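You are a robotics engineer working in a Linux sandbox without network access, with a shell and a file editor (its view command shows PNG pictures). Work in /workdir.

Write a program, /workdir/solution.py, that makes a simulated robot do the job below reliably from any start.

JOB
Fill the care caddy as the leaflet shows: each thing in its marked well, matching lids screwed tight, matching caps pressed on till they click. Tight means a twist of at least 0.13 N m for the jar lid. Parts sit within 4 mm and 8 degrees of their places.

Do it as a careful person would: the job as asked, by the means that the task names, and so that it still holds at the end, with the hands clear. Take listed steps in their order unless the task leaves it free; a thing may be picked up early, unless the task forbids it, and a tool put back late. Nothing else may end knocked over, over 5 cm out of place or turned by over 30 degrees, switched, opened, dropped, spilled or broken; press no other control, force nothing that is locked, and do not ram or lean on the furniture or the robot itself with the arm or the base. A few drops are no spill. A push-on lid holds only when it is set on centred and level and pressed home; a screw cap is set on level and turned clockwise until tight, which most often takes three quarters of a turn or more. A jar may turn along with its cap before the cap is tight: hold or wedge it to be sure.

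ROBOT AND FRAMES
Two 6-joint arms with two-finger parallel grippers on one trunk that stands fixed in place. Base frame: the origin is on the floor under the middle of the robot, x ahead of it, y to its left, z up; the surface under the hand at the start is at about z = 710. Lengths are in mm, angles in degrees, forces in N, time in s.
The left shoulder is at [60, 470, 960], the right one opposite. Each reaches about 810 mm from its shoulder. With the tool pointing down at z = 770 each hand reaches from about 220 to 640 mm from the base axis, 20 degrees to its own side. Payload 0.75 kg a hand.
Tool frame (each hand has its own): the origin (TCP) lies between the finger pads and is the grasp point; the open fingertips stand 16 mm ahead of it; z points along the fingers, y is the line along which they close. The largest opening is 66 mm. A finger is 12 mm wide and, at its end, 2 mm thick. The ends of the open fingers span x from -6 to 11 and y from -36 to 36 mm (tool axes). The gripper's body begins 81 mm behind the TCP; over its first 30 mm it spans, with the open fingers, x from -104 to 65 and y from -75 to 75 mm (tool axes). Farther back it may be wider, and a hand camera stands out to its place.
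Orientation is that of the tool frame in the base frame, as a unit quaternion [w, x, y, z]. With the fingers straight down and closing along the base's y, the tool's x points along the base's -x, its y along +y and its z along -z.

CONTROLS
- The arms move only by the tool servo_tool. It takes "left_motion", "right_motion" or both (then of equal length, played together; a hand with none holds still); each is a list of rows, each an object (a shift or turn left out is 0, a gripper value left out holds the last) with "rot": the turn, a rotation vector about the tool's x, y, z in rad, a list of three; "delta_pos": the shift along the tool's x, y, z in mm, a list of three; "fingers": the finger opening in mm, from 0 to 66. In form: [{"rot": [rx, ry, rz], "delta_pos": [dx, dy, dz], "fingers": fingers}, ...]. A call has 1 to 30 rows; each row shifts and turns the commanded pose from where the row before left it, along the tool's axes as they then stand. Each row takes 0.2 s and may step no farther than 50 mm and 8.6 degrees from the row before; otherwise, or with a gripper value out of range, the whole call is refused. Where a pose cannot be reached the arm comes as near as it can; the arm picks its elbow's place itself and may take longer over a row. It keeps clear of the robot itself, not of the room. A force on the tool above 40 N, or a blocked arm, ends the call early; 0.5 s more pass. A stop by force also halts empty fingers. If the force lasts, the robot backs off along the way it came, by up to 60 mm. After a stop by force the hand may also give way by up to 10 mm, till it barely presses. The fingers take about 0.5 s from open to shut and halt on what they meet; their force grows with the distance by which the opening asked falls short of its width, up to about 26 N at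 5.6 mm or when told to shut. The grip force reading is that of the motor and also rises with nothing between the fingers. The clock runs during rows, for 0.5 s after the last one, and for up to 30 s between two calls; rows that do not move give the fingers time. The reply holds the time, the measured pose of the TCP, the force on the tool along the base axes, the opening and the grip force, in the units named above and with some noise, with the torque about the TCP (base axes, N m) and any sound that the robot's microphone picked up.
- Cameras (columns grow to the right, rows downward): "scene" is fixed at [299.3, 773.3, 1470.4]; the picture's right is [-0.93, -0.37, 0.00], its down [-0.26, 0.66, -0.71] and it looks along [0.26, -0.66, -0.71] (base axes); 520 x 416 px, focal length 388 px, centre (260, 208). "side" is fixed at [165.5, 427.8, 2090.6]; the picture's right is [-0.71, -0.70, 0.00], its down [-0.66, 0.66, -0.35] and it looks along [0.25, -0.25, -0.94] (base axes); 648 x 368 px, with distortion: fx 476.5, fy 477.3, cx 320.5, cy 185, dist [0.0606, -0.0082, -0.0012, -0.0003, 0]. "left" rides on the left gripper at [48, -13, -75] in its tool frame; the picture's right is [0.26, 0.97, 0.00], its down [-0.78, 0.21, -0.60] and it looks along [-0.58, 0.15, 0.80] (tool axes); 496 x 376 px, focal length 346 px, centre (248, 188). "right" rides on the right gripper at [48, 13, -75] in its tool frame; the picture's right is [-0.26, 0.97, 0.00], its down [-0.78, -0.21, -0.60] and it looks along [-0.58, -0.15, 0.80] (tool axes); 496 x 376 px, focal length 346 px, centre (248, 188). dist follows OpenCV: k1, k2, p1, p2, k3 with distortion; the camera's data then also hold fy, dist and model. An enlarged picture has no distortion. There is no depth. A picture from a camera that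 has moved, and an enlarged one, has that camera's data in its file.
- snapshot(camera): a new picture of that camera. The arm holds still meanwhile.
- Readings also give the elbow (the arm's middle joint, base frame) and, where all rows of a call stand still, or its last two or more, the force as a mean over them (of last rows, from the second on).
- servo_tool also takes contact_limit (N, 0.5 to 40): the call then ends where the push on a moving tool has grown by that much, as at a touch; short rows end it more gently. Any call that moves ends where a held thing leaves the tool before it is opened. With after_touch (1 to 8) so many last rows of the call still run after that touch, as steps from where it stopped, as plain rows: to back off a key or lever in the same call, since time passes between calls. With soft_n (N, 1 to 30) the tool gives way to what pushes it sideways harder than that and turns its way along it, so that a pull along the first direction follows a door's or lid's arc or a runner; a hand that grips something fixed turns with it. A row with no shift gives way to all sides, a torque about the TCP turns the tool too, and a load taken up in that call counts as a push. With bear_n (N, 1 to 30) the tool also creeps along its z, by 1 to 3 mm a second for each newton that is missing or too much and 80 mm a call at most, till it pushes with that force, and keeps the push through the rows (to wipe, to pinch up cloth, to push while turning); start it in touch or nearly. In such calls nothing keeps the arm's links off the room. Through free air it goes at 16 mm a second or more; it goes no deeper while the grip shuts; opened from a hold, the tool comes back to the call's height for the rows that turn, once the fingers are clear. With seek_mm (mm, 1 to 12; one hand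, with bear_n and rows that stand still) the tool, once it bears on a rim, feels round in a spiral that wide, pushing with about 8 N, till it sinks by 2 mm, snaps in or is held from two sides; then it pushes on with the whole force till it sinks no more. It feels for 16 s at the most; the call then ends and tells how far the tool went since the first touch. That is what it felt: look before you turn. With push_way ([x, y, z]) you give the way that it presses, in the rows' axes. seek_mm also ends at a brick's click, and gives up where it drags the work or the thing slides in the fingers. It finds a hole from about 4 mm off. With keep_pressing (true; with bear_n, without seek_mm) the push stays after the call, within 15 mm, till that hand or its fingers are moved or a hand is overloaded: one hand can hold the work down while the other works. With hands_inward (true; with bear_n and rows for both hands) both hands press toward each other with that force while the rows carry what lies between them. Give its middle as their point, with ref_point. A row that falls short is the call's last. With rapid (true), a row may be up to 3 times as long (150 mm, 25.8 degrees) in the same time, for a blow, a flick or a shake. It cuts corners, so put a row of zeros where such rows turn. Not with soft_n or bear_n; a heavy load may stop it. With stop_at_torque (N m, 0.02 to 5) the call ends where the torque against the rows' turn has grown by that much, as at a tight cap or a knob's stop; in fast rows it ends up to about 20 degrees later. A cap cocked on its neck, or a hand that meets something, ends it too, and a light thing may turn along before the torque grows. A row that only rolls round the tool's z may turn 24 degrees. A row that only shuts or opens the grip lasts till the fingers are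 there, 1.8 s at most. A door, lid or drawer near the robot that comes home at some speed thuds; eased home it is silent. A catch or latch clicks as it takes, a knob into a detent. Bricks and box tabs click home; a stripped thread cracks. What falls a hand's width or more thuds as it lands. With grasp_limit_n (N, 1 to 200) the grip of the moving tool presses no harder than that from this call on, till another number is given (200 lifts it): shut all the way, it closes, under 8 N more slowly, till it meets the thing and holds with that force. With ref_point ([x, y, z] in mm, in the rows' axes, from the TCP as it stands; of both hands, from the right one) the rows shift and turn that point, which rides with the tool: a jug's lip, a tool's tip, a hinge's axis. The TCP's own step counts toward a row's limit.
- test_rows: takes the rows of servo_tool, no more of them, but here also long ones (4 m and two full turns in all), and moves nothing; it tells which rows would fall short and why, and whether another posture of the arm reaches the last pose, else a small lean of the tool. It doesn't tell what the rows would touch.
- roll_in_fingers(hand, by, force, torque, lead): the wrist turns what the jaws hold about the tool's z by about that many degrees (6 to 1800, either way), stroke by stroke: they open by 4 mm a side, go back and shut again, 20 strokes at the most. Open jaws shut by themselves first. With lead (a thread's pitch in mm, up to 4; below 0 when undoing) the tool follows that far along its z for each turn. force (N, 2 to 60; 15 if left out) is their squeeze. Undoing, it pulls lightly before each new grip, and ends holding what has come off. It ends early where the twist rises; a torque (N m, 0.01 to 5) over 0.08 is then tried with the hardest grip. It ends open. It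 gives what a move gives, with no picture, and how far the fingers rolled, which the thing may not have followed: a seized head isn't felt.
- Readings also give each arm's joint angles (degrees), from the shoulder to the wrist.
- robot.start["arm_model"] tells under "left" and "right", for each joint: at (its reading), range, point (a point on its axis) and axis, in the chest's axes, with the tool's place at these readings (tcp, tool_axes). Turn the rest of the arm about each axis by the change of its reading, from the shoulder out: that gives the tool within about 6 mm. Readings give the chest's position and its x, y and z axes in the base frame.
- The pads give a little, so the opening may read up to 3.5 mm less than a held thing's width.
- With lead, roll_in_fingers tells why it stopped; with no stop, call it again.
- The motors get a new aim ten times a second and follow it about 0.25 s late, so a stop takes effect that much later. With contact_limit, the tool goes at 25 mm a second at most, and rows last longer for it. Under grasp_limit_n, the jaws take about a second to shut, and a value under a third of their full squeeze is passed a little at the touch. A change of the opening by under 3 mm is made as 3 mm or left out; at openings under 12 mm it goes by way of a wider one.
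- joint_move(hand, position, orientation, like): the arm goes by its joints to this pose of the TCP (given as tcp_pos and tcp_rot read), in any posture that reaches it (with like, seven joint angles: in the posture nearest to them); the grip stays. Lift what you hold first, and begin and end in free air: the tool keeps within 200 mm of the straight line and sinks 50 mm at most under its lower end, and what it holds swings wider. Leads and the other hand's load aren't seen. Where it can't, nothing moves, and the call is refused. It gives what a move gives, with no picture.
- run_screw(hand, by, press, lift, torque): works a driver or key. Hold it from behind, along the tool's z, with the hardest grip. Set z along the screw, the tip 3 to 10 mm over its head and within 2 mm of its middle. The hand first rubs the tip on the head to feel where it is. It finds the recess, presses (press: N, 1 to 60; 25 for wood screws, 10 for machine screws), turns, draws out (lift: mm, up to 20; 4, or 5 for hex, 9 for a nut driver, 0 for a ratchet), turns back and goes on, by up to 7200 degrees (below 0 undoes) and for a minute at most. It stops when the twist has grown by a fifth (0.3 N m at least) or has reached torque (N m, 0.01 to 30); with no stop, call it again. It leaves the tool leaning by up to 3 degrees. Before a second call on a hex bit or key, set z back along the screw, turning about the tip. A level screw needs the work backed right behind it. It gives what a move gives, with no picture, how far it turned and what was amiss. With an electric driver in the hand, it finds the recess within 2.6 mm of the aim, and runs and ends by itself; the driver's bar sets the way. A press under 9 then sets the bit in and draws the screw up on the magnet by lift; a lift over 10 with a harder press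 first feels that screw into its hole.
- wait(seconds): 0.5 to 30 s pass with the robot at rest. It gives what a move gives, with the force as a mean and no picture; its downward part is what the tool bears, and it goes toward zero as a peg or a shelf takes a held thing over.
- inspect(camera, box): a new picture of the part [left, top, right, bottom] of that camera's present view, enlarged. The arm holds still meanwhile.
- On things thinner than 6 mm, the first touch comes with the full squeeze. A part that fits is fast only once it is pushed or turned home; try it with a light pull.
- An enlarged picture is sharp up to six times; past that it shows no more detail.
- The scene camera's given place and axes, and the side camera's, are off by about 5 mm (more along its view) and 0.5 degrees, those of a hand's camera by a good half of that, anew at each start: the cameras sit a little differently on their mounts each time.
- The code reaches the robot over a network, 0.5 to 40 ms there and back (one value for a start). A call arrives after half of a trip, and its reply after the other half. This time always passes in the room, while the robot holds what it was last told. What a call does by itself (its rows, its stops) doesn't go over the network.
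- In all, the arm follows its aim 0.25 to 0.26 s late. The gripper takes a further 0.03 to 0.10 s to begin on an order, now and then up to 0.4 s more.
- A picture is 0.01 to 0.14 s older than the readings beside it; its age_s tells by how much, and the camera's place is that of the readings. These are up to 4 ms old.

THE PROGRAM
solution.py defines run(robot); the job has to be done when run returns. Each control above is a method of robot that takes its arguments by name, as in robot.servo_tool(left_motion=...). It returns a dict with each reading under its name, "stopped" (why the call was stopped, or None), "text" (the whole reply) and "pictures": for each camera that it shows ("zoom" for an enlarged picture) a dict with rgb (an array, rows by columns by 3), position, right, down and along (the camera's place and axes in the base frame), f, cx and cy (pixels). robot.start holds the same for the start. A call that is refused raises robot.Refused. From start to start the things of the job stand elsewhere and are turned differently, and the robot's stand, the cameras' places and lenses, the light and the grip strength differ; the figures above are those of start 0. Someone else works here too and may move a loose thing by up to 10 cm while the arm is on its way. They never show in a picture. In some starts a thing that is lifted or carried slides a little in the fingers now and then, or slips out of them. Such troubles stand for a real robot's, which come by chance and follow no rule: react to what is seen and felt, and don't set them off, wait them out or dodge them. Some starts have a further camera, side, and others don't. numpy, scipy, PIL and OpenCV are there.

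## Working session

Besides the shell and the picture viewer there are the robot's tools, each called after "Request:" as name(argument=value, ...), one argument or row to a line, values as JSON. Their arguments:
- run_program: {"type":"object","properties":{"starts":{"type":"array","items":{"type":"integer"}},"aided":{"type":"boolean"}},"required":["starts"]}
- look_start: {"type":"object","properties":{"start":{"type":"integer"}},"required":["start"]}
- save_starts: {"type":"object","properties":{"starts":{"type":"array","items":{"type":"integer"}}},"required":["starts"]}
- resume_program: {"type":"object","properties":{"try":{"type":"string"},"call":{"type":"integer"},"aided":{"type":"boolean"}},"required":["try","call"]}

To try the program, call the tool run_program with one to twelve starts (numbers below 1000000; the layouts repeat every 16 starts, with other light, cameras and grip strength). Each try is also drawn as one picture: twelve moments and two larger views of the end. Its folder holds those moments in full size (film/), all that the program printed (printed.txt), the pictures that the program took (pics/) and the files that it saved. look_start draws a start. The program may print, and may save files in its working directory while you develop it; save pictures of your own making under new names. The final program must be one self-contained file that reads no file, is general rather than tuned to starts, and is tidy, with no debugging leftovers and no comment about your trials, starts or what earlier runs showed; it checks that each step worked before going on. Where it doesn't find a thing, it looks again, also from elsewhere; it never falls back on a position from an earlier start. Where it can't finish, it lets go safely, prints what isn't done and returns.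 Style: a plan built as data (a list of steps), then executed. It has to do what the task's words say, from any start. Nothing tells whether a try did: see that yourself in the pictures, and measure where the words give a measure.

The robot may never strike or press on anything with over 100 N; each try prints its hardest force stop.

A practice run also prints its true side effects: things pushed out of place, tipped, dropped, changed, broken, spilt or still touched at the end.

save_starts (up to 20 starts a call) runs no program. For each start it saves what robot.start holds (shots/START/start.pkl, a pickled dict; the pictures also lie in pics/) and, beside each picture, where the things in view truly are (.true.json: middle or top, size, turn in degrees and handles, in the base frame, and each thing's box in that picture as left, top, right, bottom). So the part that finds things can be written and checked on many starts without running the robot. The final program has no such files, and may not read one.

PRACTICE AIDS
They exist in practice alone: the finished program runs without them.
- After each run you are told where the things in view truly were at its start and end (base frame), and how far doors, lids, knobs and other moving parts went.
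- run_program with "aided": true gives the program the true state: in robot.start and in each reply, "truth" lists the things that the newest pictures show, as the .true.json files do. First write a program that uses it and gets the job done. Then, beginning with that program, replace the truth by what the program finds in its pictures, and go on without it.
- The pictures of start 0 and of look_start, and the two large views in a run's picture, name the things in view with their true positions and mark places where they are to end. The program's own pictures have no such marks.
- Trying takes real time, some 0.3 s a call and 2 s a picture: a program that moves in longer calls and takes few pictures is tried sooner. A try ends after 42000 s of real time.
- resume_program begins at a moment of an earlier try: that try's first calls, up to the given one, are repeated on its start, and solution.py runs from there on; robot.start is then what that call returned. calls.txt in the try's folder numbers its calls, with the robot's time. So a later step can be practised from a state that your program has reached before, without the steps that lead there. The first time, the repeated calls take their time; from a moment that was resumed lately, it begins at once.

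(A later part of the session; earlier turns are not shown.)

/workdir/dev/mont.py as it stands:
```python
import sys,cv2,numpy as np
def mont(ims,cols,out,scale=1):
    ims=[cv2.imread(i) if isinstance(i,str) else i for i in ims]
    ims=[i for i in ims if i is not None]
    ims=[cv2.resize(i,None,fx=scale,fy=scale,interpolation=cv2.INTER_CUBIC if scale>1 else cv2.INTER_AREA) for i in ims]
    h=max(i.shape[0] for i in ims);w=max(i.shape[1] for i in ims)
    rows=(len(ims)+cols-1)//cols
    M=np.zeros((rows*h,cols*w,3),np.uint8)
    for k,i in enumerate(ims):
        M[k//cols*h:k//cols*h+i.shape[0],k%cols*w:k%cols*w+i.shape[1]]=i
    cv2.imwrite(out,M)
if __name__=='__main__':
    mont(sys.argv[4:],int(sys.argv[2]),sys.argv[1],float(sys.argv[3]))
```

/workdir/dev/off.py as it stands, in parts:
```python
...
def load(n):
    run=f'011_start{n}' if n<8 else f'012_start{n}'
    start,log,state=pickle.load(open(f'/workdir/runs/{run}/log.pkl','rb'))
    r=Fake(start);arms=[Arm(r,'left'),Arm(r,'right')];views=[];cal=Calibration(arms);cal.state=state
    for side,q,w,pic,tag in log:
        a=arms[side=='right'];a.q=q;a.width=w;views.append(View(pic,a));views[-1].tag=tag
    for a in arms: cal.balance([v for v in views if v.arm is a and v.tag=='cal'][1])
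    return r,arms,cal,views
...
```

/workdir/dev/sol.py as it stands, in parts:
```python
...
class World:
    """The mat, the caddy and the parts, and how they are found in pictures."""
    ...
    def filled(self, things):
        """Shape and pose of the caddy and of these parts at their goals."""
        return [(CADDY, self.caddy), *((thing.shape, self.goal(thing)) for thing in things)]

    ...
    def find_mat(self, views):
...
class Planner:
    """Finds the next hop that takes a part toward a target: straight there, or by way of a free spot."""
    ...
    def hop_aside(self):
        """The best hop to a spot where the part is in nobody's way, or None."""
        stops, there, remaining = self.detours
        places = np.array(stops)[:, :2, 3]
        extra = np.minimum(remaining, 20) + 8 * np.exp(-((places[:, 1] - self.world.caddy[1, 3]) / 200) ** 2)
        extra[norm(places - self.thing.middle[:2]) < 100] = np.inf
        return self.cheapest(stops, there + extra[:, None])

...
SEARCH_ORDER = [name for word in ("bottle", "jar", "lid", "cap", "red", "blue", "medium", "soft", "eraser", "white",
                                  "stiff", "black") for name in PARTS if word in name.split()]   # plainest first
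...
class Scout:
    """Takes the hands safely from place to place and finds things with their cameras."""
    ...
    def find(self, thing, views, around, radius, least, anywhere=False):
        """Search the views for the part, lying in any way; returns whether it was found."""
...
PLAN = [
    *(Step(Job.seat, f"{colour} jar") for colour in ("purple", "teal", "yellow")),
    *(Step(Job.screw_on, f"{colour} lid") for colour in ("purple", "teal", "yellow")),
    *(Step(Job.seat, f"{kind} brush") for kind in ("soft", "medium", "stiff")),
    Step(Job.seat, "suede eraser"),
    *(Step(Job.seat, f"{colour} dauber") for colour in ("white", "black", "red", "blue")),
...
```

Request:
run_program(
  starts=[22,24,26,28,19,37,41,39],
)

```text
start 22: the program ran to its end; ended at 1547 s after 1163 calls; force stops 0; side effects: none; picture: runs/024_start22/film.png
truly, at the start (base frame, mm): care caddy middle [514.0, 0.0, 730.0], turned -90.0 degrees; cleaner bottle middle [377.0, 68.0, 763.0], turned 178.0 degrees; protector bottle middle [469.0, 290.0, 763.0], turned -46.0 degrees; freshener bottle middle [594.0, 370.0, 763.0], turned -90.0 degrees; paint dauber middle [589.0, -261.0, 755.0], turned 95.0 degrees; paint dauber middle [627.0, -274.0, 755.0], turned 88.0 degrees; paint dauber middle [600.0, -380.0, 755.0], turned -90.0 degrees; paint dauber middle [550.0, -245.0, 755.0], turned 100.0 degrees; soft sneaker brush middle [437.0, 230.0, 736.0], turned 0.0 degrees; medium sneaker brush middle [414.0, 434.0, 734.0], turned 106.0 degrees; stiff sneaker brush middle [382.0, 297.0, 736.0], turned 159.0 degrees; cream jar middle [538.0, -300.0, 738.0], turned -90.0 degrees; cream jar middle [504.0, -419.0, 737.0], turned 71.0 degrees; cream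 jar middle [349.0, -7.0, 736.0], turned -42.0 degrees; suede eraser middle [372.0, -246.0, 735.0], turned 67.0 degrees; spray cap middle [490.0, 427.0, 723.0], turned 52.0 degrees
truly, at the end (base frame, mm): care caddy middle [515.0, 1.0, 730.0], turned -90.0 degrees; cleaner bottle middle [586.0, 127.0, 771.0], turned -153.0 degrees; protector bottle middle [586.0, 70.0, 771.0], turned 22.0 degrees; freshener bottle middle [585.0, 12.0, 771.0], turned -19.0 degrees; paint dauber middle [585.0, -37.0, 763.0], turned 153.0 degrees; paint dauber middle [585.0, -73.0, 763.0], turned 125.0 degrees; paint dauber middle [584.0, -110.0, 763.0], turned -46.0 degrees; paint dauber middle [584.0, -146.0, 763.0], turned 111.0 degrees; soft sneaker brush middle [525.0, 108.0, 744.0], turned -90.0 degrees; medium sneaker brush middle [525.0, -2.0, 745.0], turned -89.0 degrees; stiff sneaker brush middle [524.0, -108.0, 744.0], turned 90.0 degrees; cream jar middle [464.0, 123.0, 746.0], turned -93.0 degrees; cream jar middle [463.0, 49.0, 746.0], turned -93.0 degrees; cream jar middle [463.0, -25.0, 746.0], turned -3.0 degrees; suede eraser middle [462.0, -112.0, 743.0], turned 90.0 degrees; spray cap middle [586.0, 127.0, 811.0], turned 94.0 degrees
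The caddy is filled.

start 24: the program ran to its end; ended at 1563 s after 1211 calls; force stops 0; side effects: none; picture: runs/024_start24/film.png
truly, at the start (base frame, mm): care caddy middle [514.0, 50.0, 730.0], turned -90.0 degrees; cleaner bottle middle [466.0, 406.0, 763.0], turned -24.0 degrees; protector bottle middle [549.0, 347.0, 763.0], turned -144.0 degrees; freshener bottle middle [594.0, 420.0, 763.0], turned -90.0 degrees; paint dauber middle [600.0, -275.0, 755.0], turned -90.0 degrees; paint dauber middle [600.0, -165.0, 755.0], turned -90.0 degrees; paint dauber middle [600.0, -330.0, 755.0], turned -90.0 degrees; paint dauber middle [593.0, -201.0, 755.0], turned -5.0 degrees; soft sneaker brush middle [419.0, 274.0, 736.0], turned -149.0 degrees; medium sneaker brush middle [339.0, 369.0, 733.0], turned -29.0 degrees; stiff sneaker brush middle [437.0, 350.0, 736.0], turned 0.0 degrees; cream jar middle [538.0, -250.0, 738.0], turned -90.0 degrees; cream jar middle [538.0, -325.0, 738.0], turned -90.0 degrees; cream jar middle [525.0, -168.0, 738.0], turned 111.0 degrees; suede eraser middle [433.0, -380.0, 732.0], turned -93.0 degrees; spray cap middle [532.0, 448.0, 729.0], turned 21.0 degrees
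truly, at the end (base frame, mm): care caddy middle [519.0, 44.0, 730.0], turned -91.0 degrees; cleaner bottle middle [593.0, 170.0, 771.0], turned -45.0 degrees; protector bottle middle [591.0, 112.0, 771.0], turned -143.0 degrees; freshener bottle middle [590.0, 54.0, 771.0], turned -108.0 degrees; paint dauber middle [589.0, 4.0, 763.0], turned -35.0 degrees; paint dauber middle [588.0, -31.0, 763.0], turned -20.0 degrees; paint dauber middle [587.0, -67.0, 763.0], turned -66.0 degrees; paint dauber middle [587.0, -104.0, 763.0], turned 4.0 degrees; soft sneaker brush middle [532.0, 152.0, 744.0], turned 89.0 degrees; medium sneaker brush middle [529.0, 43.0, 744.0], turned 89.0 degrees; stiff sneaker brush middle [526.0, -64.0, 744.0], turned -91.0 degrees; cream jar middle [470.0, 167.0, 746.0], turned -4.0 degrees; cream jar middle [468.0, 93.0, 746.0], turned -94.0 degrees; cream jar middle [467.0, 19.0, 746.0], turned 176.0 degrees; suede eraser middle [464.0, -67.0, 743.0], turned 89.0 degrees; spray cap middle [593.0, 170.0, 811.0], turned -13.0 degrees
The caddy is filled.

start 26: the program ran to its end; ended at 1505 s after 1160 calls; force stops 0; side effects: none; picture: runs/024_start26/film.png
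truly, at the start (base frame, mm): care caddy middle [514.0, 0.0, 730.0], turned -90.0 degrees; cleaner bottle middle [594.0, 300.0, 763.0], turned -90.0 degrees; protector bottle middle [607.0, 248.0, 763.0], turned -97.0 degrees; freshener bottle middle [594.0, 370.0, 763.0], turned -90.0 degrees; paint dauber middle [600.0, -325.0, 755.0], turned -90.0 degrees; paint dauber middle [588.0, -219.0, 755.0], turned 122.0 degrees; paint dauber middle [600.0, -380.0, 755.0], turned -90.0 degrees; paint dauber middle [600.0, -270.0, 755.0], turned -90.0 degrees; soft sneaker brush middle [441.0, 211.0, 736.0], turned -176.0 degrees; medium sneaker brush middle [448.0, 470.0, 730.0], turned -42.0 degrees; stiff sneaker brush middle [455.0, 350.0, 736.0], turned -51.0 degrees; cream jar middle [538.0, -300.0, 738.0], turned -90.0 degrees; cream jar middle [538.0, -375.0, 738.0], turned -90.0 degrees; cream jar middle [538.0, -225.0, 738.0], turned -90.0 degrees; suede eraser middle [436.0, -311.0, 735.0], turned -2.0 degrees; spray cap middle [527.0, 370.0, 729.0], turned -90.0 degrees
truly, at the end (base frame, mm): care caddy middle [516.0, 0.0, 730.0], turned -90.0 degrees; cleaner bottle middle [586.0, 127.0, 771.0], turned -70.0 degrees; protector bottle middle [586.0, 70.0, 771.0], turned -90.0 degrees; freshener bottle middle [586.0, 11.0, 771.0], turned -29.0 degrees; paint dauber middle [586.0, -39.0, 763.0], turned -56.0 degrees; paint dauber middle [586.0, -75.0, 763.0], turned 155.0 degrees; paint dauber middle [586.0, -110.0, 763.0], turned -56.0 degrees; paint dauber middle [586.0, -146.0, 763.0], turned -73.0 degrees; soft sneaker brush middle [525.0, 108.0, 744.0], turned 90.0 degrees; medium sneaker brush middle [526.0, -1.0, 744.0], turned 89.0 degrees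; stiff sneaker brush middle [525.0, -109.0, 744.0], turned -90.0 degrees; cream jar middle [465.0, 122.0, 746.0], turned -3.0 degrees; cream jar middle [464.0, 48.0, 746.0], turned -93.0 degrees; cream jar middle [464.0, -26.0, 746.0], turned -3.0 degrees; suede eraser middle [463.0, -113.0, 743.0], turned 89.0 degrees; spray cap middle [586.0, 127.0, 811.0], turned -106.0 degrees
The caddy is filled.

start 28: the program did not end by itself; ended at 198 s after 135 calls; force stops 0; side effects: none; picture: runs/024_start28/film.png
truly, at the start (base frame, mm): care caddy middle [514.0, 0.0, 730.0], turned -90.0 degrees; cleaner bottle middle [594.0, 300.0, 763.0], turned -90.0 degrees; protector bottle middle [607.0, 209.0, 763.0], turned 4.0 degrees; freshener bottle middle [468.0, 363.0, 763.0], turned 56.0 degrees; paint dauber middle [600.0, -325.0, 755.0], turned -90.0 degrees; paint dauber middle [549.0, -239.0, 755.0], turned -30.0 degrees; paint dauber middle [600.0, -380.0, 755.0], turned -90.0 degrees; paint dauber middle [600.0, -270.0, 755.0], turned -90.0 degrees; soft sneaker brush middle [437.0, 230.0, 736.0], turned 0.0 degrees; medium sneaker brush middle [300.0, 289.0, 730.0], turned -28.0 degrees; stiff sneaker brush middle [390.0, 454.0, 730.0], turned 176.0 degrees; cream jar middle [538.0, -300.0, 738.0], turned -90.0 degrees; cream jar middle [538.0, -375.0, 738.0], turned -90.0 degrees; cream jar middle [269.0, -113.0, 732.0], turned 130.0 degrees; suede eraser middle [378.0, -399.0, 735.0], turned -70.0 degrees; spray cap middle [534.0, 348.0, 729.0], turned 52.0 degrees
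truly, at the end (base frame, mm): care caddy middle [514.0, 0.0, 730.0], turned -90.0 degrees; cleaner bottle middle [594.0, 300.0, 763.0], turned -90.0 degrees; protector bottle middle [607.0, 209.0, 763.0], turned 4.0 degrees; freshener bottle middle [468.0, 363.0, 763.0], turned 56.0 degrees; paint dauber middle [600.0, -325.0, 755.0], turned -90.0 degrees; paint dauber middle [549.0, -239.0, 755.0], turned -30.0 degrees; paint dauber middle [600.0, -380.0, 755.0], turned -90.0 degrees; paint dauber middle [600.0, -270.0, 755.0], turned -90.0 degrees; soft sneaker brush middle [437.0, 230.0, 736.0], turned 0.0 degrees; medium sneaker brush middle [300.0, 289.0, 730.0], turned -28.0 degrees; stiff sneaker brush middle [390.0, 454.0, 730.0], turned 176.0 degrees; cream jar middle [538.0, -300.0, 738.0], turned -90.0 degrees; cream jar middle [538.0, -375.0, 738.0], turned -90.0 degrees; cream jar middle [269.0, -113.0, 732.0], turned 130.0 degrees; suede eraser middle [378.0, -399.0, 735.0], turned -70.0 degrees; spray cap middle [534.0, 348.0, 729.0], turned 52.0 degrees

start 19: the program ran to its end; ended at 6393 s after 5365 calls; force stops 0; side effects: none; picture: runs/024_start19/film.png
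truly, at the start (base frame, mm): care caddy middle [514.0, 50.0, 730.0], turned -90.0 degrees; cleaner bottle middle [617.0, 361.0, 763.0], turned -66.0 degrees; protector bottle middle [622.0, 291.0, 763.0], turned -83.0 degrees; freshener bottle middle [498.0, 535.0, 727.0], turned -176.0 degrees; paint dauber middle [617.0, -255.0, 755.0], turned 1.0 degrees; paint dauber middle [600.0, -165.0, 755.0], turned -90.0 degrees; paint dauber middle [600.0, -330.0, 755.0], turned -90.0 degrees; paint dauber middle [600.0, -220.0, 755.0], turned -90.0 degrees; soft sneaker brush middle [392.0, 276.0, 736.0], turned 65.0 degrees; medium sneaker brush middle [445.0, 491.0, 733.0], turned 89.0 degrees; stiff sneaker brush middle [411.0, 376.0, 736.0], turned 18.0 degrees; cream jar middle [538.0, -250.0, 738.0], turned -90.0 degrees; cream jar middle [507.0, -339.0, 738.0], turned -118.0 degrees; cream jar middle [354.0, -25.0, 737.0], turned -140.0 degrees; suede eraser middle [439.0, -423.0, 729.0], turned 94.0 degrees; spray cap middle [527.0, 420.0, 729.0], turned -90.0 degrees
truly, at the end (base frame, mm): care caddy middle [514.0, 50.0, 730.0], turned -90.0 degrees; cleaner bottle middle [617.0, 361.0, 763.0], turned -66.0 degrees; protector bottle middle [622.0, 291.0, 763.0], turned -83.0 degrees; freshener bottle middle [498.0, 535.0, 727.0], turned -176.0 degrees; paint dauber middle [617.0, -255.0, 755.0], turned 1.0 degrees; paint dauber middle [600.0, -165.0, 755.0], turned -90.0 degrees; paint dauber middle [600.0, -330.0, 755.0], turned -90.0 degrees; paint dauber middle [600.0, -220.0, 755.0], turned -90.0 degrees; soft sneaker brush middle [392.0, 276.0, 736.0], turned 65.0 degrees; medium sneaker brush middle [445.0, 491.0, 733.0], turned 89.0 degrees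; stiff sneaker brush middle [411.0, 376.0, 736.0], turned 18.0 degrees; cream jar middle [538.0, -250.0, 738.0], turned -90.0 degrees; cream jar middle [507.0, -339.0, 738.0], turned -118.0 degrees; cream jar middle [354.0, -25.0, 737.0], turned -140.0 degrees; suede eraser middle [439.0, -423.0, 729.0], turned 94.0 degrees; spray cap middle [527.0, 420.0, 729.0], turned -90.0 degrees
re it was
soft brush: the soft brush is not where it was
soft brush: the soft brush is not where it was
stiff brush: it is nowhere to be seen
stiff brush: it is nowhere to be seen
stiff brush: it is nowhere to be seen
stiff brush: it is nowhere to be seen
stiff brush: it is nowhere to be seen
stiff brush: it is nowhere to be seen
suede eraser: it is nowhere to be seen
suede eraser: it is nowhere to be seen
suede eraser: it is nowhere to be seen
suede eraser: it is nowhere to be seen
suede eraser: it is nowhere to be seen
suede eraser: it is nowhere to be seen
white dauber: it is nowhere to be seen
white dauber: it is nowhere to be seen
white dauber: it is nowhere to be seen
white dauber: it is nowhere to be seen
white dauber: it is nowhere to be seen
white dauber: it is nowhere to be seen
black dauber: it is nowhere to be seen
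black dauber: it is nowhere to be seen
black dauber: it is nowhere to be seen
black dauber: it is nowhere to be seen
black dauber: it is nowhere to be seen
black dauber: it is nowhere to be seen
red dauber: it is nowhere to be seen
red dauber: it is nowhere to be seen
red dauber: it is nowhere to be seen
red dauber: it is nowhere to be seen
red dauber: it is nowhere to be seen
red dauber: it is nowhere to be seen
blue dauber: it is nowhere to be seen
blue dauber: it is nowhere to be seen
blue dauber: it is nowhere to be seen
blue dauber: it is nowhere to be seen
blue dauber: it is nowhere to be seen
blue dauber: it is nowhere to be seen
cleaner bottle: it is nowhere to be seen
cleaner bottle: it is nowhere to be seen
cleaner bottle: it is nowhere to be seen
cleaner bottle: it is nowhere to be seen
cleaner bottle: it is nowhere to be seen
cleaner bottle: it is nowhere to be seen
protector bottle: it is nowhere to be seen
protector bottle: it is nowhere to be seen
protector bottle: it is nowhere to be seen
protector bottle: it is nowhere to be seen
protector bottle: it is nowhere to be seen
protector bottle: it is nowhere to be seen
freshener bottle: it is nowhere to be seen
freshener bottle: it is nowhere to be seen
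freshener bottle: it is nowhere to be seen
freshener bottle: it is nowhere to be seen
freshener bottle: it is nowhere to be seen
freshener bottle: it is nowhere to be seen
Not done: purple jar, teal jar, yellow jar, purple lid, teal lid, yellow lid, soft brush, stiff brush, suede eraser, white dauber, black dauber, red dauber, blue dauber, cleaner bottle, protector bottle, freshener bottle, green cap, orange cap, pink cap

start 37: the program ran to its end; ended at 2104 s after 1597 calls; force stops 0; side effects: none; picture: runs/024_start37/film.png
truly, at the start (base frame, mm): care caddy middle [514.0, 150.0, 730.0], turned -90.0 degrees; cleaner bottle middle [594.0, 450.0, 763.0], turned -90.0 degrees; protector bottle middle [609.0, 375.0, 763.0], turned 114.0 degrees; freshener bottle middle [594.0, 520.0, 763.0], turned -90.0 degrees; paint dauber middle [600.0, -175.0, 755.0], turned -90.0 degrees; paint dauber middle [609.0, -76.0, 755.0], turned -141.0 degrees; paint dauber middle [600.0, -230.0, 755.0], turned -90.0 degrees; paint dauber middle [600.0, -120.0, 755.0], turned -90.0 degrees; soft sneaker brush middle [421.0, 375.0, 736.0], turned 114.0 degrees; medium sneaker brush middle [397.0, 587.0, 733.0], turned 51.0 degrees; stiff sneaker brush middle [371.0, 463.0, 736.0], turned 152.0 degrees; cream jar middle [538.0, -150.0, 738.0], turned -90.0 degrees; cream jar middle [538.0, -225.0, 738.0], turned -90.0 degrees; cream jar middle [538.0, -75.0, 738.0], turned -90.0 degrees; suede eraser middle [395.0, -192.0, 735.0], turned 29.0 degrees; spray cap middle [527.0, 545.0, 729.0], turned -22.0 degrees
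truly, at the end (base frame, mm): care caddy middle [518.0, 149.0, 730.0], turned -91.0 degrees; cleaner bottle middle [591.0, 276.0, 771.0], turned -115.0 degrees; protector bottle middle [564.0, 218.0, 775.0], turned 103.0 degrees; freshener bottle middle [589.0, 159.0, 771.0], turned -130.0 degrees; paint dauber middle [588.0, 109.0, 763.0], turned -10.0 degrees; paint dauber middle [587.0, 74.0, 763.0], turned -20.0 degrees; paint dauber middle [586.0, 38.0, 763.0], turned -13.0 degrees; paint dauber middle [586.0, 2.0, 763.0], turned -64.0 degrees; soft sneaker brush middle [528.0, 256.0, 744.0], turned 89.0 degrees; medium sneaker brush middle [528.0, 148.0, 744.0], turned -91.0 degrees; stiff sneaker brush middle [526.0, 40.0, 744.0], turned -91.0 degrees; cream jar middle [468.0, 272.0, 746.0], turned -4.0 degrees; cream jar middle [467.0, 198.0, 746.0], turned -4.0 degrees; cream jar middle [466.0, 124.0, 746.0], turned -4.0 degrees; suede eraser middle [465.0, 38.0, 743.0], turned -91.0 degrees; spray cap middle [591.0, 276.0, 811.0], turned -53.0 degrees
stiff brush: the stiff brush is not where it was
protector bottle: it has slipped out
protector bottle: it is nowhere to be seen
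protector bottle: it is nowhere to be seen
protector bottle: it is nowhere to be seen
protector bottle: it is nowhere to be seen
protector bottle: it is nowhere to be seen
protector bottle: it is nowhere to be seen
protector bottle: it is nowhere to be seen
protector bottle: it is nowhere to be seen
protector bottle: it is nowhere to be seen
protector bottle: it is nowhere to be seen
protector bottle: it is nowhere to be seen
Not done: protector bottle, orange cap

start 41: the program ran to its end; ended at 1734 s after 1283 calls; force stops 0; side effects: none; picture: runs/024_start41/film.png
truly, at the start (base frame, mm): care caddy middle [495.0, 136.0, 730.0], turned -88.0 degrees; cleaner bottle middle [490.0, 517.0, 763.0], turned 51.0 degrees; protector bottle middle [609.0, 387.0, 763.0], turned 108.0 degrees; freshener bottle middle [521.0, 642.0, 727.0], turned 180.0 degrees; paint dauber middle [600.0, -175.0, 755.0], turned -90.0 degrees; paint dauber middle [600.0, -65.0, 755.0], turned -90.0 degrees; paint dauber middle [600.0, -230.0, 755.0], turned -90.0 degrees; paint dauber middle [625.0, -114.0, 755.0], turned 24.0 degrees; soft sneaker brush middle [437.0, 380.0, 736.0], turned 0.0 degrees; medium sneaker brush middle [382.0, 502.0, 736.0], turned 88.0 degrees; stiff sneaker brush middle [312.0, 416.0, 723.0], turned 59.0 degrees; cream jar middle [534.0, -161.0, 738.0], turned -157.0 degrees; cream jar middle [538.0, -225.0, 738.0], turned -90.0 degrees; cream jar middle [538.0, -75.0, 738.0], turned -90.0 degrees; suede eraser middle [431.0, -164.0, 735.0], turned 58.0 degrees; spray cap middle [556.0, 507.0, 729.0], turned 163.0 degrees
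truly, at the end (base frame, mm): care caddy middle [497.0, 135.0, 730.0], turned -89.0 degrees; cleaner bottle middle [564.0, 264.0, 771.0], turned 15.0 degrees; protector bottle middle [566.0, 206.0, 771.0], turned 162.0 degrees; freshener bottle middle [567.0, 148.0, 771.0], turned 80.0 degrees; paint dauber middle [568.0, 99.0, 763.0], turned -16.0 degrees; paint dauber middle [569.0, 63.0, 763.0], turned -29.0 degrees; paint dauber middle [570.0, 27.0, 763.0], turned -111.0 degrees; paint dauber middle [571.0, -9.0, 763.0], turned 46.0 degrees; soft sneaker brush middle [504.0, 243.0, 744.0], turned -89.0 degrees; medium sneaker brush middle [506.0, 134.0, 744.0], turned -89.0 degrees; stiff sneaker brush middle [509.0, 28.0, 744.0], turned -89.0 degrees; cream jar middle [442.0, 256.0, 746.0], turned -91.0 degrees; cream jar middle [443.0, 182.0, 746.0], turned 88.0 degrees; cream jar middle [445.0, 108.0, 746.0], turned -92.0 degrees; suede eraser middle [447.0, 21.0, 743.0], turned 91.0 degrees; spray cap middle [564.0, 264.0, 811.0], turned 146.0 degrees
teal jar: the right arm was stopped: stopped in row 9 (right hand): the held thing left the tool; the commanded pose is now the measured one
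The caddy is filled.

start 39: the program did not end by itself; ended at 191 s after 135 calls; force stops 0; side effects: none; picture: runs/024_start39/film.png
truly, at the start (base frame, mm): care caddy middle [514.0, 0.0, 730.0], turned -90.0 degrees; cleaner bottle middle [594.0, 300.0, 763.0], turned -90.0 degrees; protector bottle middle [655.0, -83.0, 757.0], turned 180.0 degrees; freshener bottle middle [594.0, 370.0, 763.0], turned -90.0 degrees; paint dauber middle [600.0, -325.0, 755.0], turned -90.0 degrees; paint dauber middle [602.0, -198.0, 755.0], turned -7.0 degrees; paint dauber middle [511.0, -335.0, 755.0], turned 100.0 degrees; paint dauber middle [611.0, -273.0, 755.0], turned 117.0 degrees; soft sneaker brush middle [412.0, 225.0, 736.0], turned 9.0 degrees; medium sneaker brush middle [447.0, 458.0, 730.0], turned -52.0 degrees; stiff sneaker brush middle [336.0, 338.0, 733.0], turned 37.0 degrees; cream jar middle [520.0, -263.0, 738.0], turned -2.0 degrees; cream jar middle [518.0, -427.0, 736.0], turned -12.0 degrees; cream jar middle [454.0, -219.0, 738.0], turned -114.0 degrees; suede eraser middle [373.0, -372.0, 735.0], turned -141.0 degrees; spray cap middle [527.0, 370.0, 729.0], turned -90.0 degrees
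truly, at the end (base frame, mm): care caddy middle [514.0, 0.0, 730.0], turned -90.0 degrees; cleaner bottle middle [594.0, 300.0, 763.0], turned -90.0 degrees; protector bottle middle [655.0, -83.0, 757.0], turned 180.0 degrees; freshener bottle middle [594.0, 370.0, 763.0], turned -90.0 degrees; paint dauber middle [600.0, -325.0, 755.0], turned -90.0 degrees; paint dauber middle [602.0, -198.0, 755.0], turned -7.0 degrees; paint dauber middle [511.0, -335.0, 755.0], turned 100.0 degrees; paint dauber middle [611.0, -273.0, 755.0], turned 117.0 degrees; soft sneaker brush middle [412.0, 225.0, 736.0], turned 9.0 degrees; medium sneaker brush middle [447.0, 458.0, 730.0], turned -52.0 degrees; stiff sneaker brush middle [336.0, 338.0, 733.0], turned 37.0 degrees; cream jar middle [520.0, -263.0, 738.0], turned -2.0 degrees; cream jar middle [518.0, -427.0, 736.0], turned -12.0 degrees; cream jar middle [454.0, -219.0, 738.0], turned -114.0 degrees; suede eraser middle [373.0, -372.0, 735.0], turned -141.0 degrees; spray cap middle [527.0, 370.0, 729.0], turned -90.0 degrees
```

```bash
cd /workdir; for s in 28 39; do echo == $s; ls runs/024_start$s; tail -n 5 runs/024_start$s/log.txt | cut -c1-150; tail -n 3 runs/024_start$s/calls.txt | cut -c1-200; cat runs/024_start$s/printed.txt | tail -n 5; ls -l --time-style=full-iso runs/024_start$s | cut -c24-; done; free -m; df -h /workdir /tmp | cat; dmesg 2>/dev/null | tail -n 5
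```

```text
== 28
calls.txt
film
film.png
log.txt
pics
printed.txt
solution.py
[135 198] find soft brush 0.73 [434.69 229.28 736.23] [ 0. -0.  1.]
[135 198] find suede eraser 0.6 [ 374.95 -398.2   734.98] [-0. -0.  1.]
[135 198] find white dauber 0.44 [ 596.63 -325.2   755.81] [-0.  0.  1.]
[135 198] find stiff brush 0.38 [388.27 453.71 730.16] [-0. -0.  1.]
[135 198] find black dauber 0.42 [ 545.61 -239.47  755.02] [-0.  0.  1.]
133 197.2 s servo_tool
134 198.2 s wait
135 198.2 s snapshot

t    2577 1970-01-01 00:00:00.000000000 +0000 calls.txt
t    4096 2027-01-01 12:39:28.422538395 +0000 film
t 1367331 1970-01-01 00:00:00.000000000 +0000 film.png
t    4337 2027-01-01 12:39:00.606537378 +0000 log.txt
t    4096 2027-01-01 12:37:05.679835423 +0000 pics
t       0 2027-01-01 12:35:01.086845960 +0000 printed.txt
t  107531 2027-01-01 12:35:00.810187396 +0000 solution.py
== 39
calls.txt
film
film.png
log.txt
pics
printed.txt
solution.py
[135 191] find soft brush 0.7 [405.62 225.05 735.86] [-0. -0.  1.]
[135 191] find suede eraser 0.64 [ 368.34 -371.52  734.73] [-0. -0.  1.]
[135 191] find white dauber 0.52 [ 595.12 -324.39  755.34] [-0.  0.  1.]
[135 191] find stiff brush 0.31 [329.62 338.42 733.02] [ 0.07 -0.07  1.  ]
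[135 191] find black dauber 0.32 [ 597.08 -197.32  754.57] [-0. -0.  1.]
133 189.6 s servo_tool
134 190.6 s wait
135 190.6 s snapshot

t    2572 1970-01-01 00:00:00.000000000 +0000 calls.txt
t    4096 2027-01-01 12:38:50.326537003 +0000 film
t 1345485 1970-01-01 00:00:00.000000000 +0000 film.png
t    4374 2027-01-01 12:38:07.354535432 +0000 log.txt
t    4096 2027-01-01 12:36:44.531669834 +0000 pics
t       0 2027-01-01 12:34:47.751352975 +0000 printed.txt
t  107531 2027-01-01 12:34:47.474528127 +0000 solution.py
               total        used        free      shared  buff/cache   available
Mem:            3984         286        3784          13          76        3698
Swap:              0           0           0
Filesystem      Size  Used Avail Use% Mounted on
/dev/vda        252G  5.4G   76G   7% /
/dev/vda        252G  5.4G   76G   7% /
```

```bash
cd /workdir; awk -F'[][ ]' '$2<=160' runs/024_start19/log.txt | grep -v travel | cut -c1-110 | sed 's/  */ /g' | head -75; ls -ld --time-style=full-iso runs/024_start*/film.png | cut -c24-
```

```text
[5 11] caddy True 0 [1212. 1078. 1.59] [510.62 41.76 -91.72]
[8 15] caddy True 0 [1288. 1150. 1.76] [509.44 43.94 -90.26]
[11 20] caddy True 0 [1466. 1306. 1.45] [509.75 43.81 -90.93]
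[14 28] caddy True 0 [913. 787. 0.96] [510.13 43.34 -90.68]
[17 35] caddy True 0 [1032. 893. 0.58] [510.04 43.28 -90.75]
[20 40] caddy True 0 [1396. 1242. 1.37] [510.38 43.03 -90.71]
[23 46] caddy True 0 [775. 692. 0.79] [510.36 43.14 -90.72]
[26 54] caddy True 0 [1027. 918. 0.18] [510.34 43.12 -90.73]
[29 61] caddy True 0 [942. 818. 0.45] [510.39 43.12 -90.72]
[32 66] caddy True 0 [957. 878. 0.23] [510.41 43.13 -90.71]
[35 69] caddy True 0 [1204. 1056. 0.31] [510.36 43.13 -90.73]
[38 72] caddy True 0 [388. 344. 1.05] [510.39 43.16 -90.69]
[41 75] caddy True 0 [451. 392. 0.54] [510.41 43.19 -90.67]
[44 78] caddy True 0 [1284. 1109. 0.28] [510.38 43.2 -90.68]
[47 81] caddy True 0 [633. 559. 0.87] [510.34 43.24 -90.69]
[50 84] caddy True 0 [124. 104. 0.67] [510.28 43.27 -90.68]
[53 86] caddy True 0 [327. 298. 0.48] [510.23 43.31 -90.69]
[56 90] caddy True 0 [328. 263. 0.04] [510.23 43.31 -90.69]
[59 93] caddy None 0 [0 0] [510.23 43.31 -90.69]
[62 96] caddy None 0 [0 0] [510.23 43.31 -90.69]
[65 99] caddy None 0 [0 0] [510.23 43.31 -90.69]
[68 102] caddy None 0 [0 0] [510.23 43.31 -90.69]
[71 106] caddy None 0 [0 0] [510.23 43.31 -90.69]
[74 109] caddy None 0 [0 0] [510.23 43.31 -90.69]
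[78 116] caddy True 0 [1280. 1131. 0.97] [513.25 45.57 -90.38]
[81 121] caddy True 0 [1443. 1305. 3.56] [515.2 47.17 -90.14]
[84 129] caddy True 0 [733. 660. 2.97] [515.03 45.88 -90.14]
[87 135] caddy True 0 [1032. 949. 1.85] [514.01 45.88 -90.28]
[90 142] caddy True 0 [900. 783. 0.47] [514.01 45.85 -90.28]
[93 148] caddy True 0 [780. 755. 0.85] [514.03 45.97 -90.28]
[96 153] caddy True 0 [950. 837. 0.68] [513.94 45.9 -90.29]
[99 159] caddy True 0 [1431. 1283. 1.76] [514.17 45.92 -90.26]
[102 163] caddy True 0 [818. 742. 0.91] [514.22 45.9 -90.25]
[105 166] caddy True 0 [1259. 1100. 0.32] [514.21 45.9 -90.25]
[108 169] caddy True 0 [503. 438. 1.15] [514.09 45.87 -90.27]
[111 172] caddy True 0 [258. 216. 0.15] [514.12 45.89 -90.27]
[114 175] caddy True 0 [585. 519. 0.56] [514.12 45.87 -90.27]
[117 178] caddy True 0 [222. 209. 0.16] [514.11 45.84 -90.27]
[120 181] caddy None 0 [0 0] [514.11 45.84 -90.27]
[123 184] caddy None 0 [0 0] [514.11 45.84 -90.27]
[126 188] caddy None 0 [0 0] [514.11 45.84 -90.27]
[129 191] caddy None 0 [0 0] [514.11 45.84 -90.27]
[132 194] caddy None 0 [0 0] [514.11 45.84 -90.27]
[135 197] caddy None 0 [0 0] [514.11 45.84 -90.27]
[135 197] find cleaner bottle 0.12 None None
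[135 197] find protector bottle 0.12 None None
[135 197] find freshener bottle 0.12 None None
[135 197] find purple jar 0.12 None None
[135 197] find teal jar 0.12 None None
[135 197] find yellow jar 0.12 None None
[135 197] find purple lid 0.12 None None
[135 197] find teal lid 0.12 None None
[135 197] find yellow lid 0.12 None None
[135 197] find green cap 0.12 None None
[135 197] find orange cap 0.12 None None
[135 197] find pink cap 0.12 None None
[135 197] find red dauber 0.12 None None
[135 197] find blue dauber 0.12 None None
[135 197] find medium brush 0.12 None None
[135 197] find soft brush 0.16 [ 436.44 -438.68 729.97] [ 0. -0. 1.]
[135 197] find suede eraser 0.12 None None
[135 197] find white dauber 0.12 None None
[135 197] find stiff brush 0.12 [ 208.02 -570.92 730. ] [ 0. -0. 1.]
[135 197] find black dauber 0.12 None None
[139 236] caddy True 0 [1275. 1124. 0.21] [514.11 45.86 -90.27]
[142 240] caddy True 0 [1159. 1014. 0.82] [514.11 45.85 -90.26]
[142 240] find purple jar 0.22 None None
[145 243] caddy True 0 [971. 892. 0.66] [514.11 45.91 -90.26]
[148 246] caddy True 0 [1178. 1048. 0.55] [514.12 45.89 -90.26]
[151 249] caddy True 0 [365. 314. 0.09] [514.1 45.9 -90.26]
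[154 252] caddy True 0 [468. 395. 0.25] [514.08 45.9 -90.26]
[157 255] caddy True 0 [1273. 1117. 0.94] [514.09 45.9 -90.26]
[160 258] caddy True 0 [657. 586. 0.17] [514.09 45.9 -90.26]
t 1334222 1970-01-01 00:00:00.000000000 +0000 runs/024_start19/film.png
t 1325771 1970-01-01 00:00:00.000000000 +0000 runs/024_start22/film.png
t 1328103 1970-01-01 00:00:00.000000000 +0000 runs/024_start24/film.png
t 1381128 1970-01-01 00:00:00.000000000 +0000 runs/024_start26/film.png
t 1367331 1970-01-01 00:00:00.000000000 +0000 runs/024_start28/film.png
t 1272998 1970-01-01 00:00:00.000000000 +0000 runs/024_start37/film.png
t 1345485 1970-01-01 00:00:00.000000000 +0000 runs/024_start39/film.png
t 1318280 1970-01-01 00:00:00.000000000 +0000 runs/024_start41/film.png
```

```bash
cd /workdir; ls runs/024_start19/pics | head -4; ls runs/024_start19/pics | wc -l; python3 dev/mont.py v/a.png 4 0.7 $(ls runs/024_start19/pics/*.png | sed -n '1,4p;6p;7p;16p;19p;22p;31p;38p;42p'); cat > dev/t35.py <<'E'
from off import *
import resource
def mem(t): print(t,resource.getrusage(0).ru_maxrss//1024,'MB',round(time.process_time(),1),'s')
mem('import')
r,arms,cal,views=load(7); w=World(cal); mem('load');w.find_mat([v for v in views if v.tag!='cal']);mem('mat')
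s=Scout.__new__(Scout);s.world=w
for name in SEARCH_ORDER: s.find(w.things[name],views,(450,70),(260,620),.12)
mem('find')
things=[w.things[s.part] for s in PLAN]
for k,t in enumerate(things): Planner(w,arms,t,w.filled(things[:k])).placing
mem('placing')
for t in things[::3]: Planner(w,arms,t).hop_aside()
mem('aside')
E
cd dev; python3 t35.py; rm -f log.txt
```

```text
000_left.json
000_left.png
000_right.json
000_right.png
3274
import 85 MB 0.5 s
load 123 MB 0.6 s
mat 146 MB 1.6 s
find 493 MB 36.3 s
placing 798 MB 38.2 s
aside 870 MB 57.7 s
```

View /workdir/v/a.png

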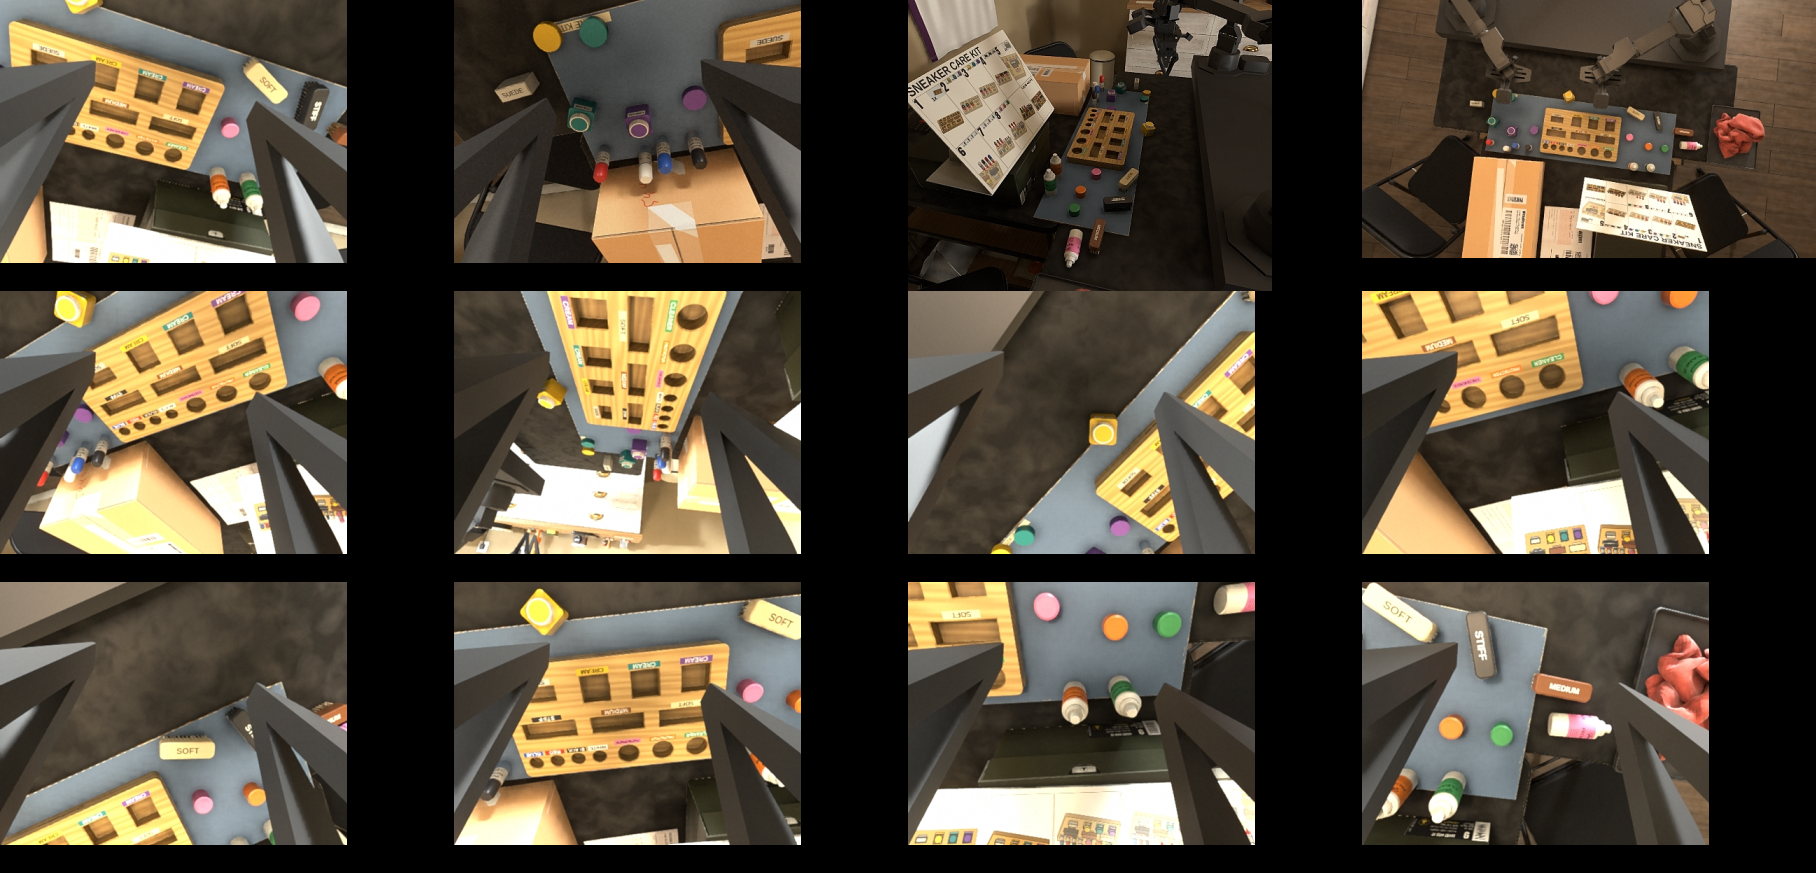

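```bash
cd /workdir && ls && wc -l src/*
```

```text
dev
pics
runs
shots
solution.py
src
start0
v
   109 src/1_geometry.py
   184 src/2_shapes.py
   276 src/3_arm.py
   321 src/4_views.py
   341 src/5_world.py
   217 src/6_plan.py
   191 src/7_looking.py
   425 src/8_job.py
  2064 total
```

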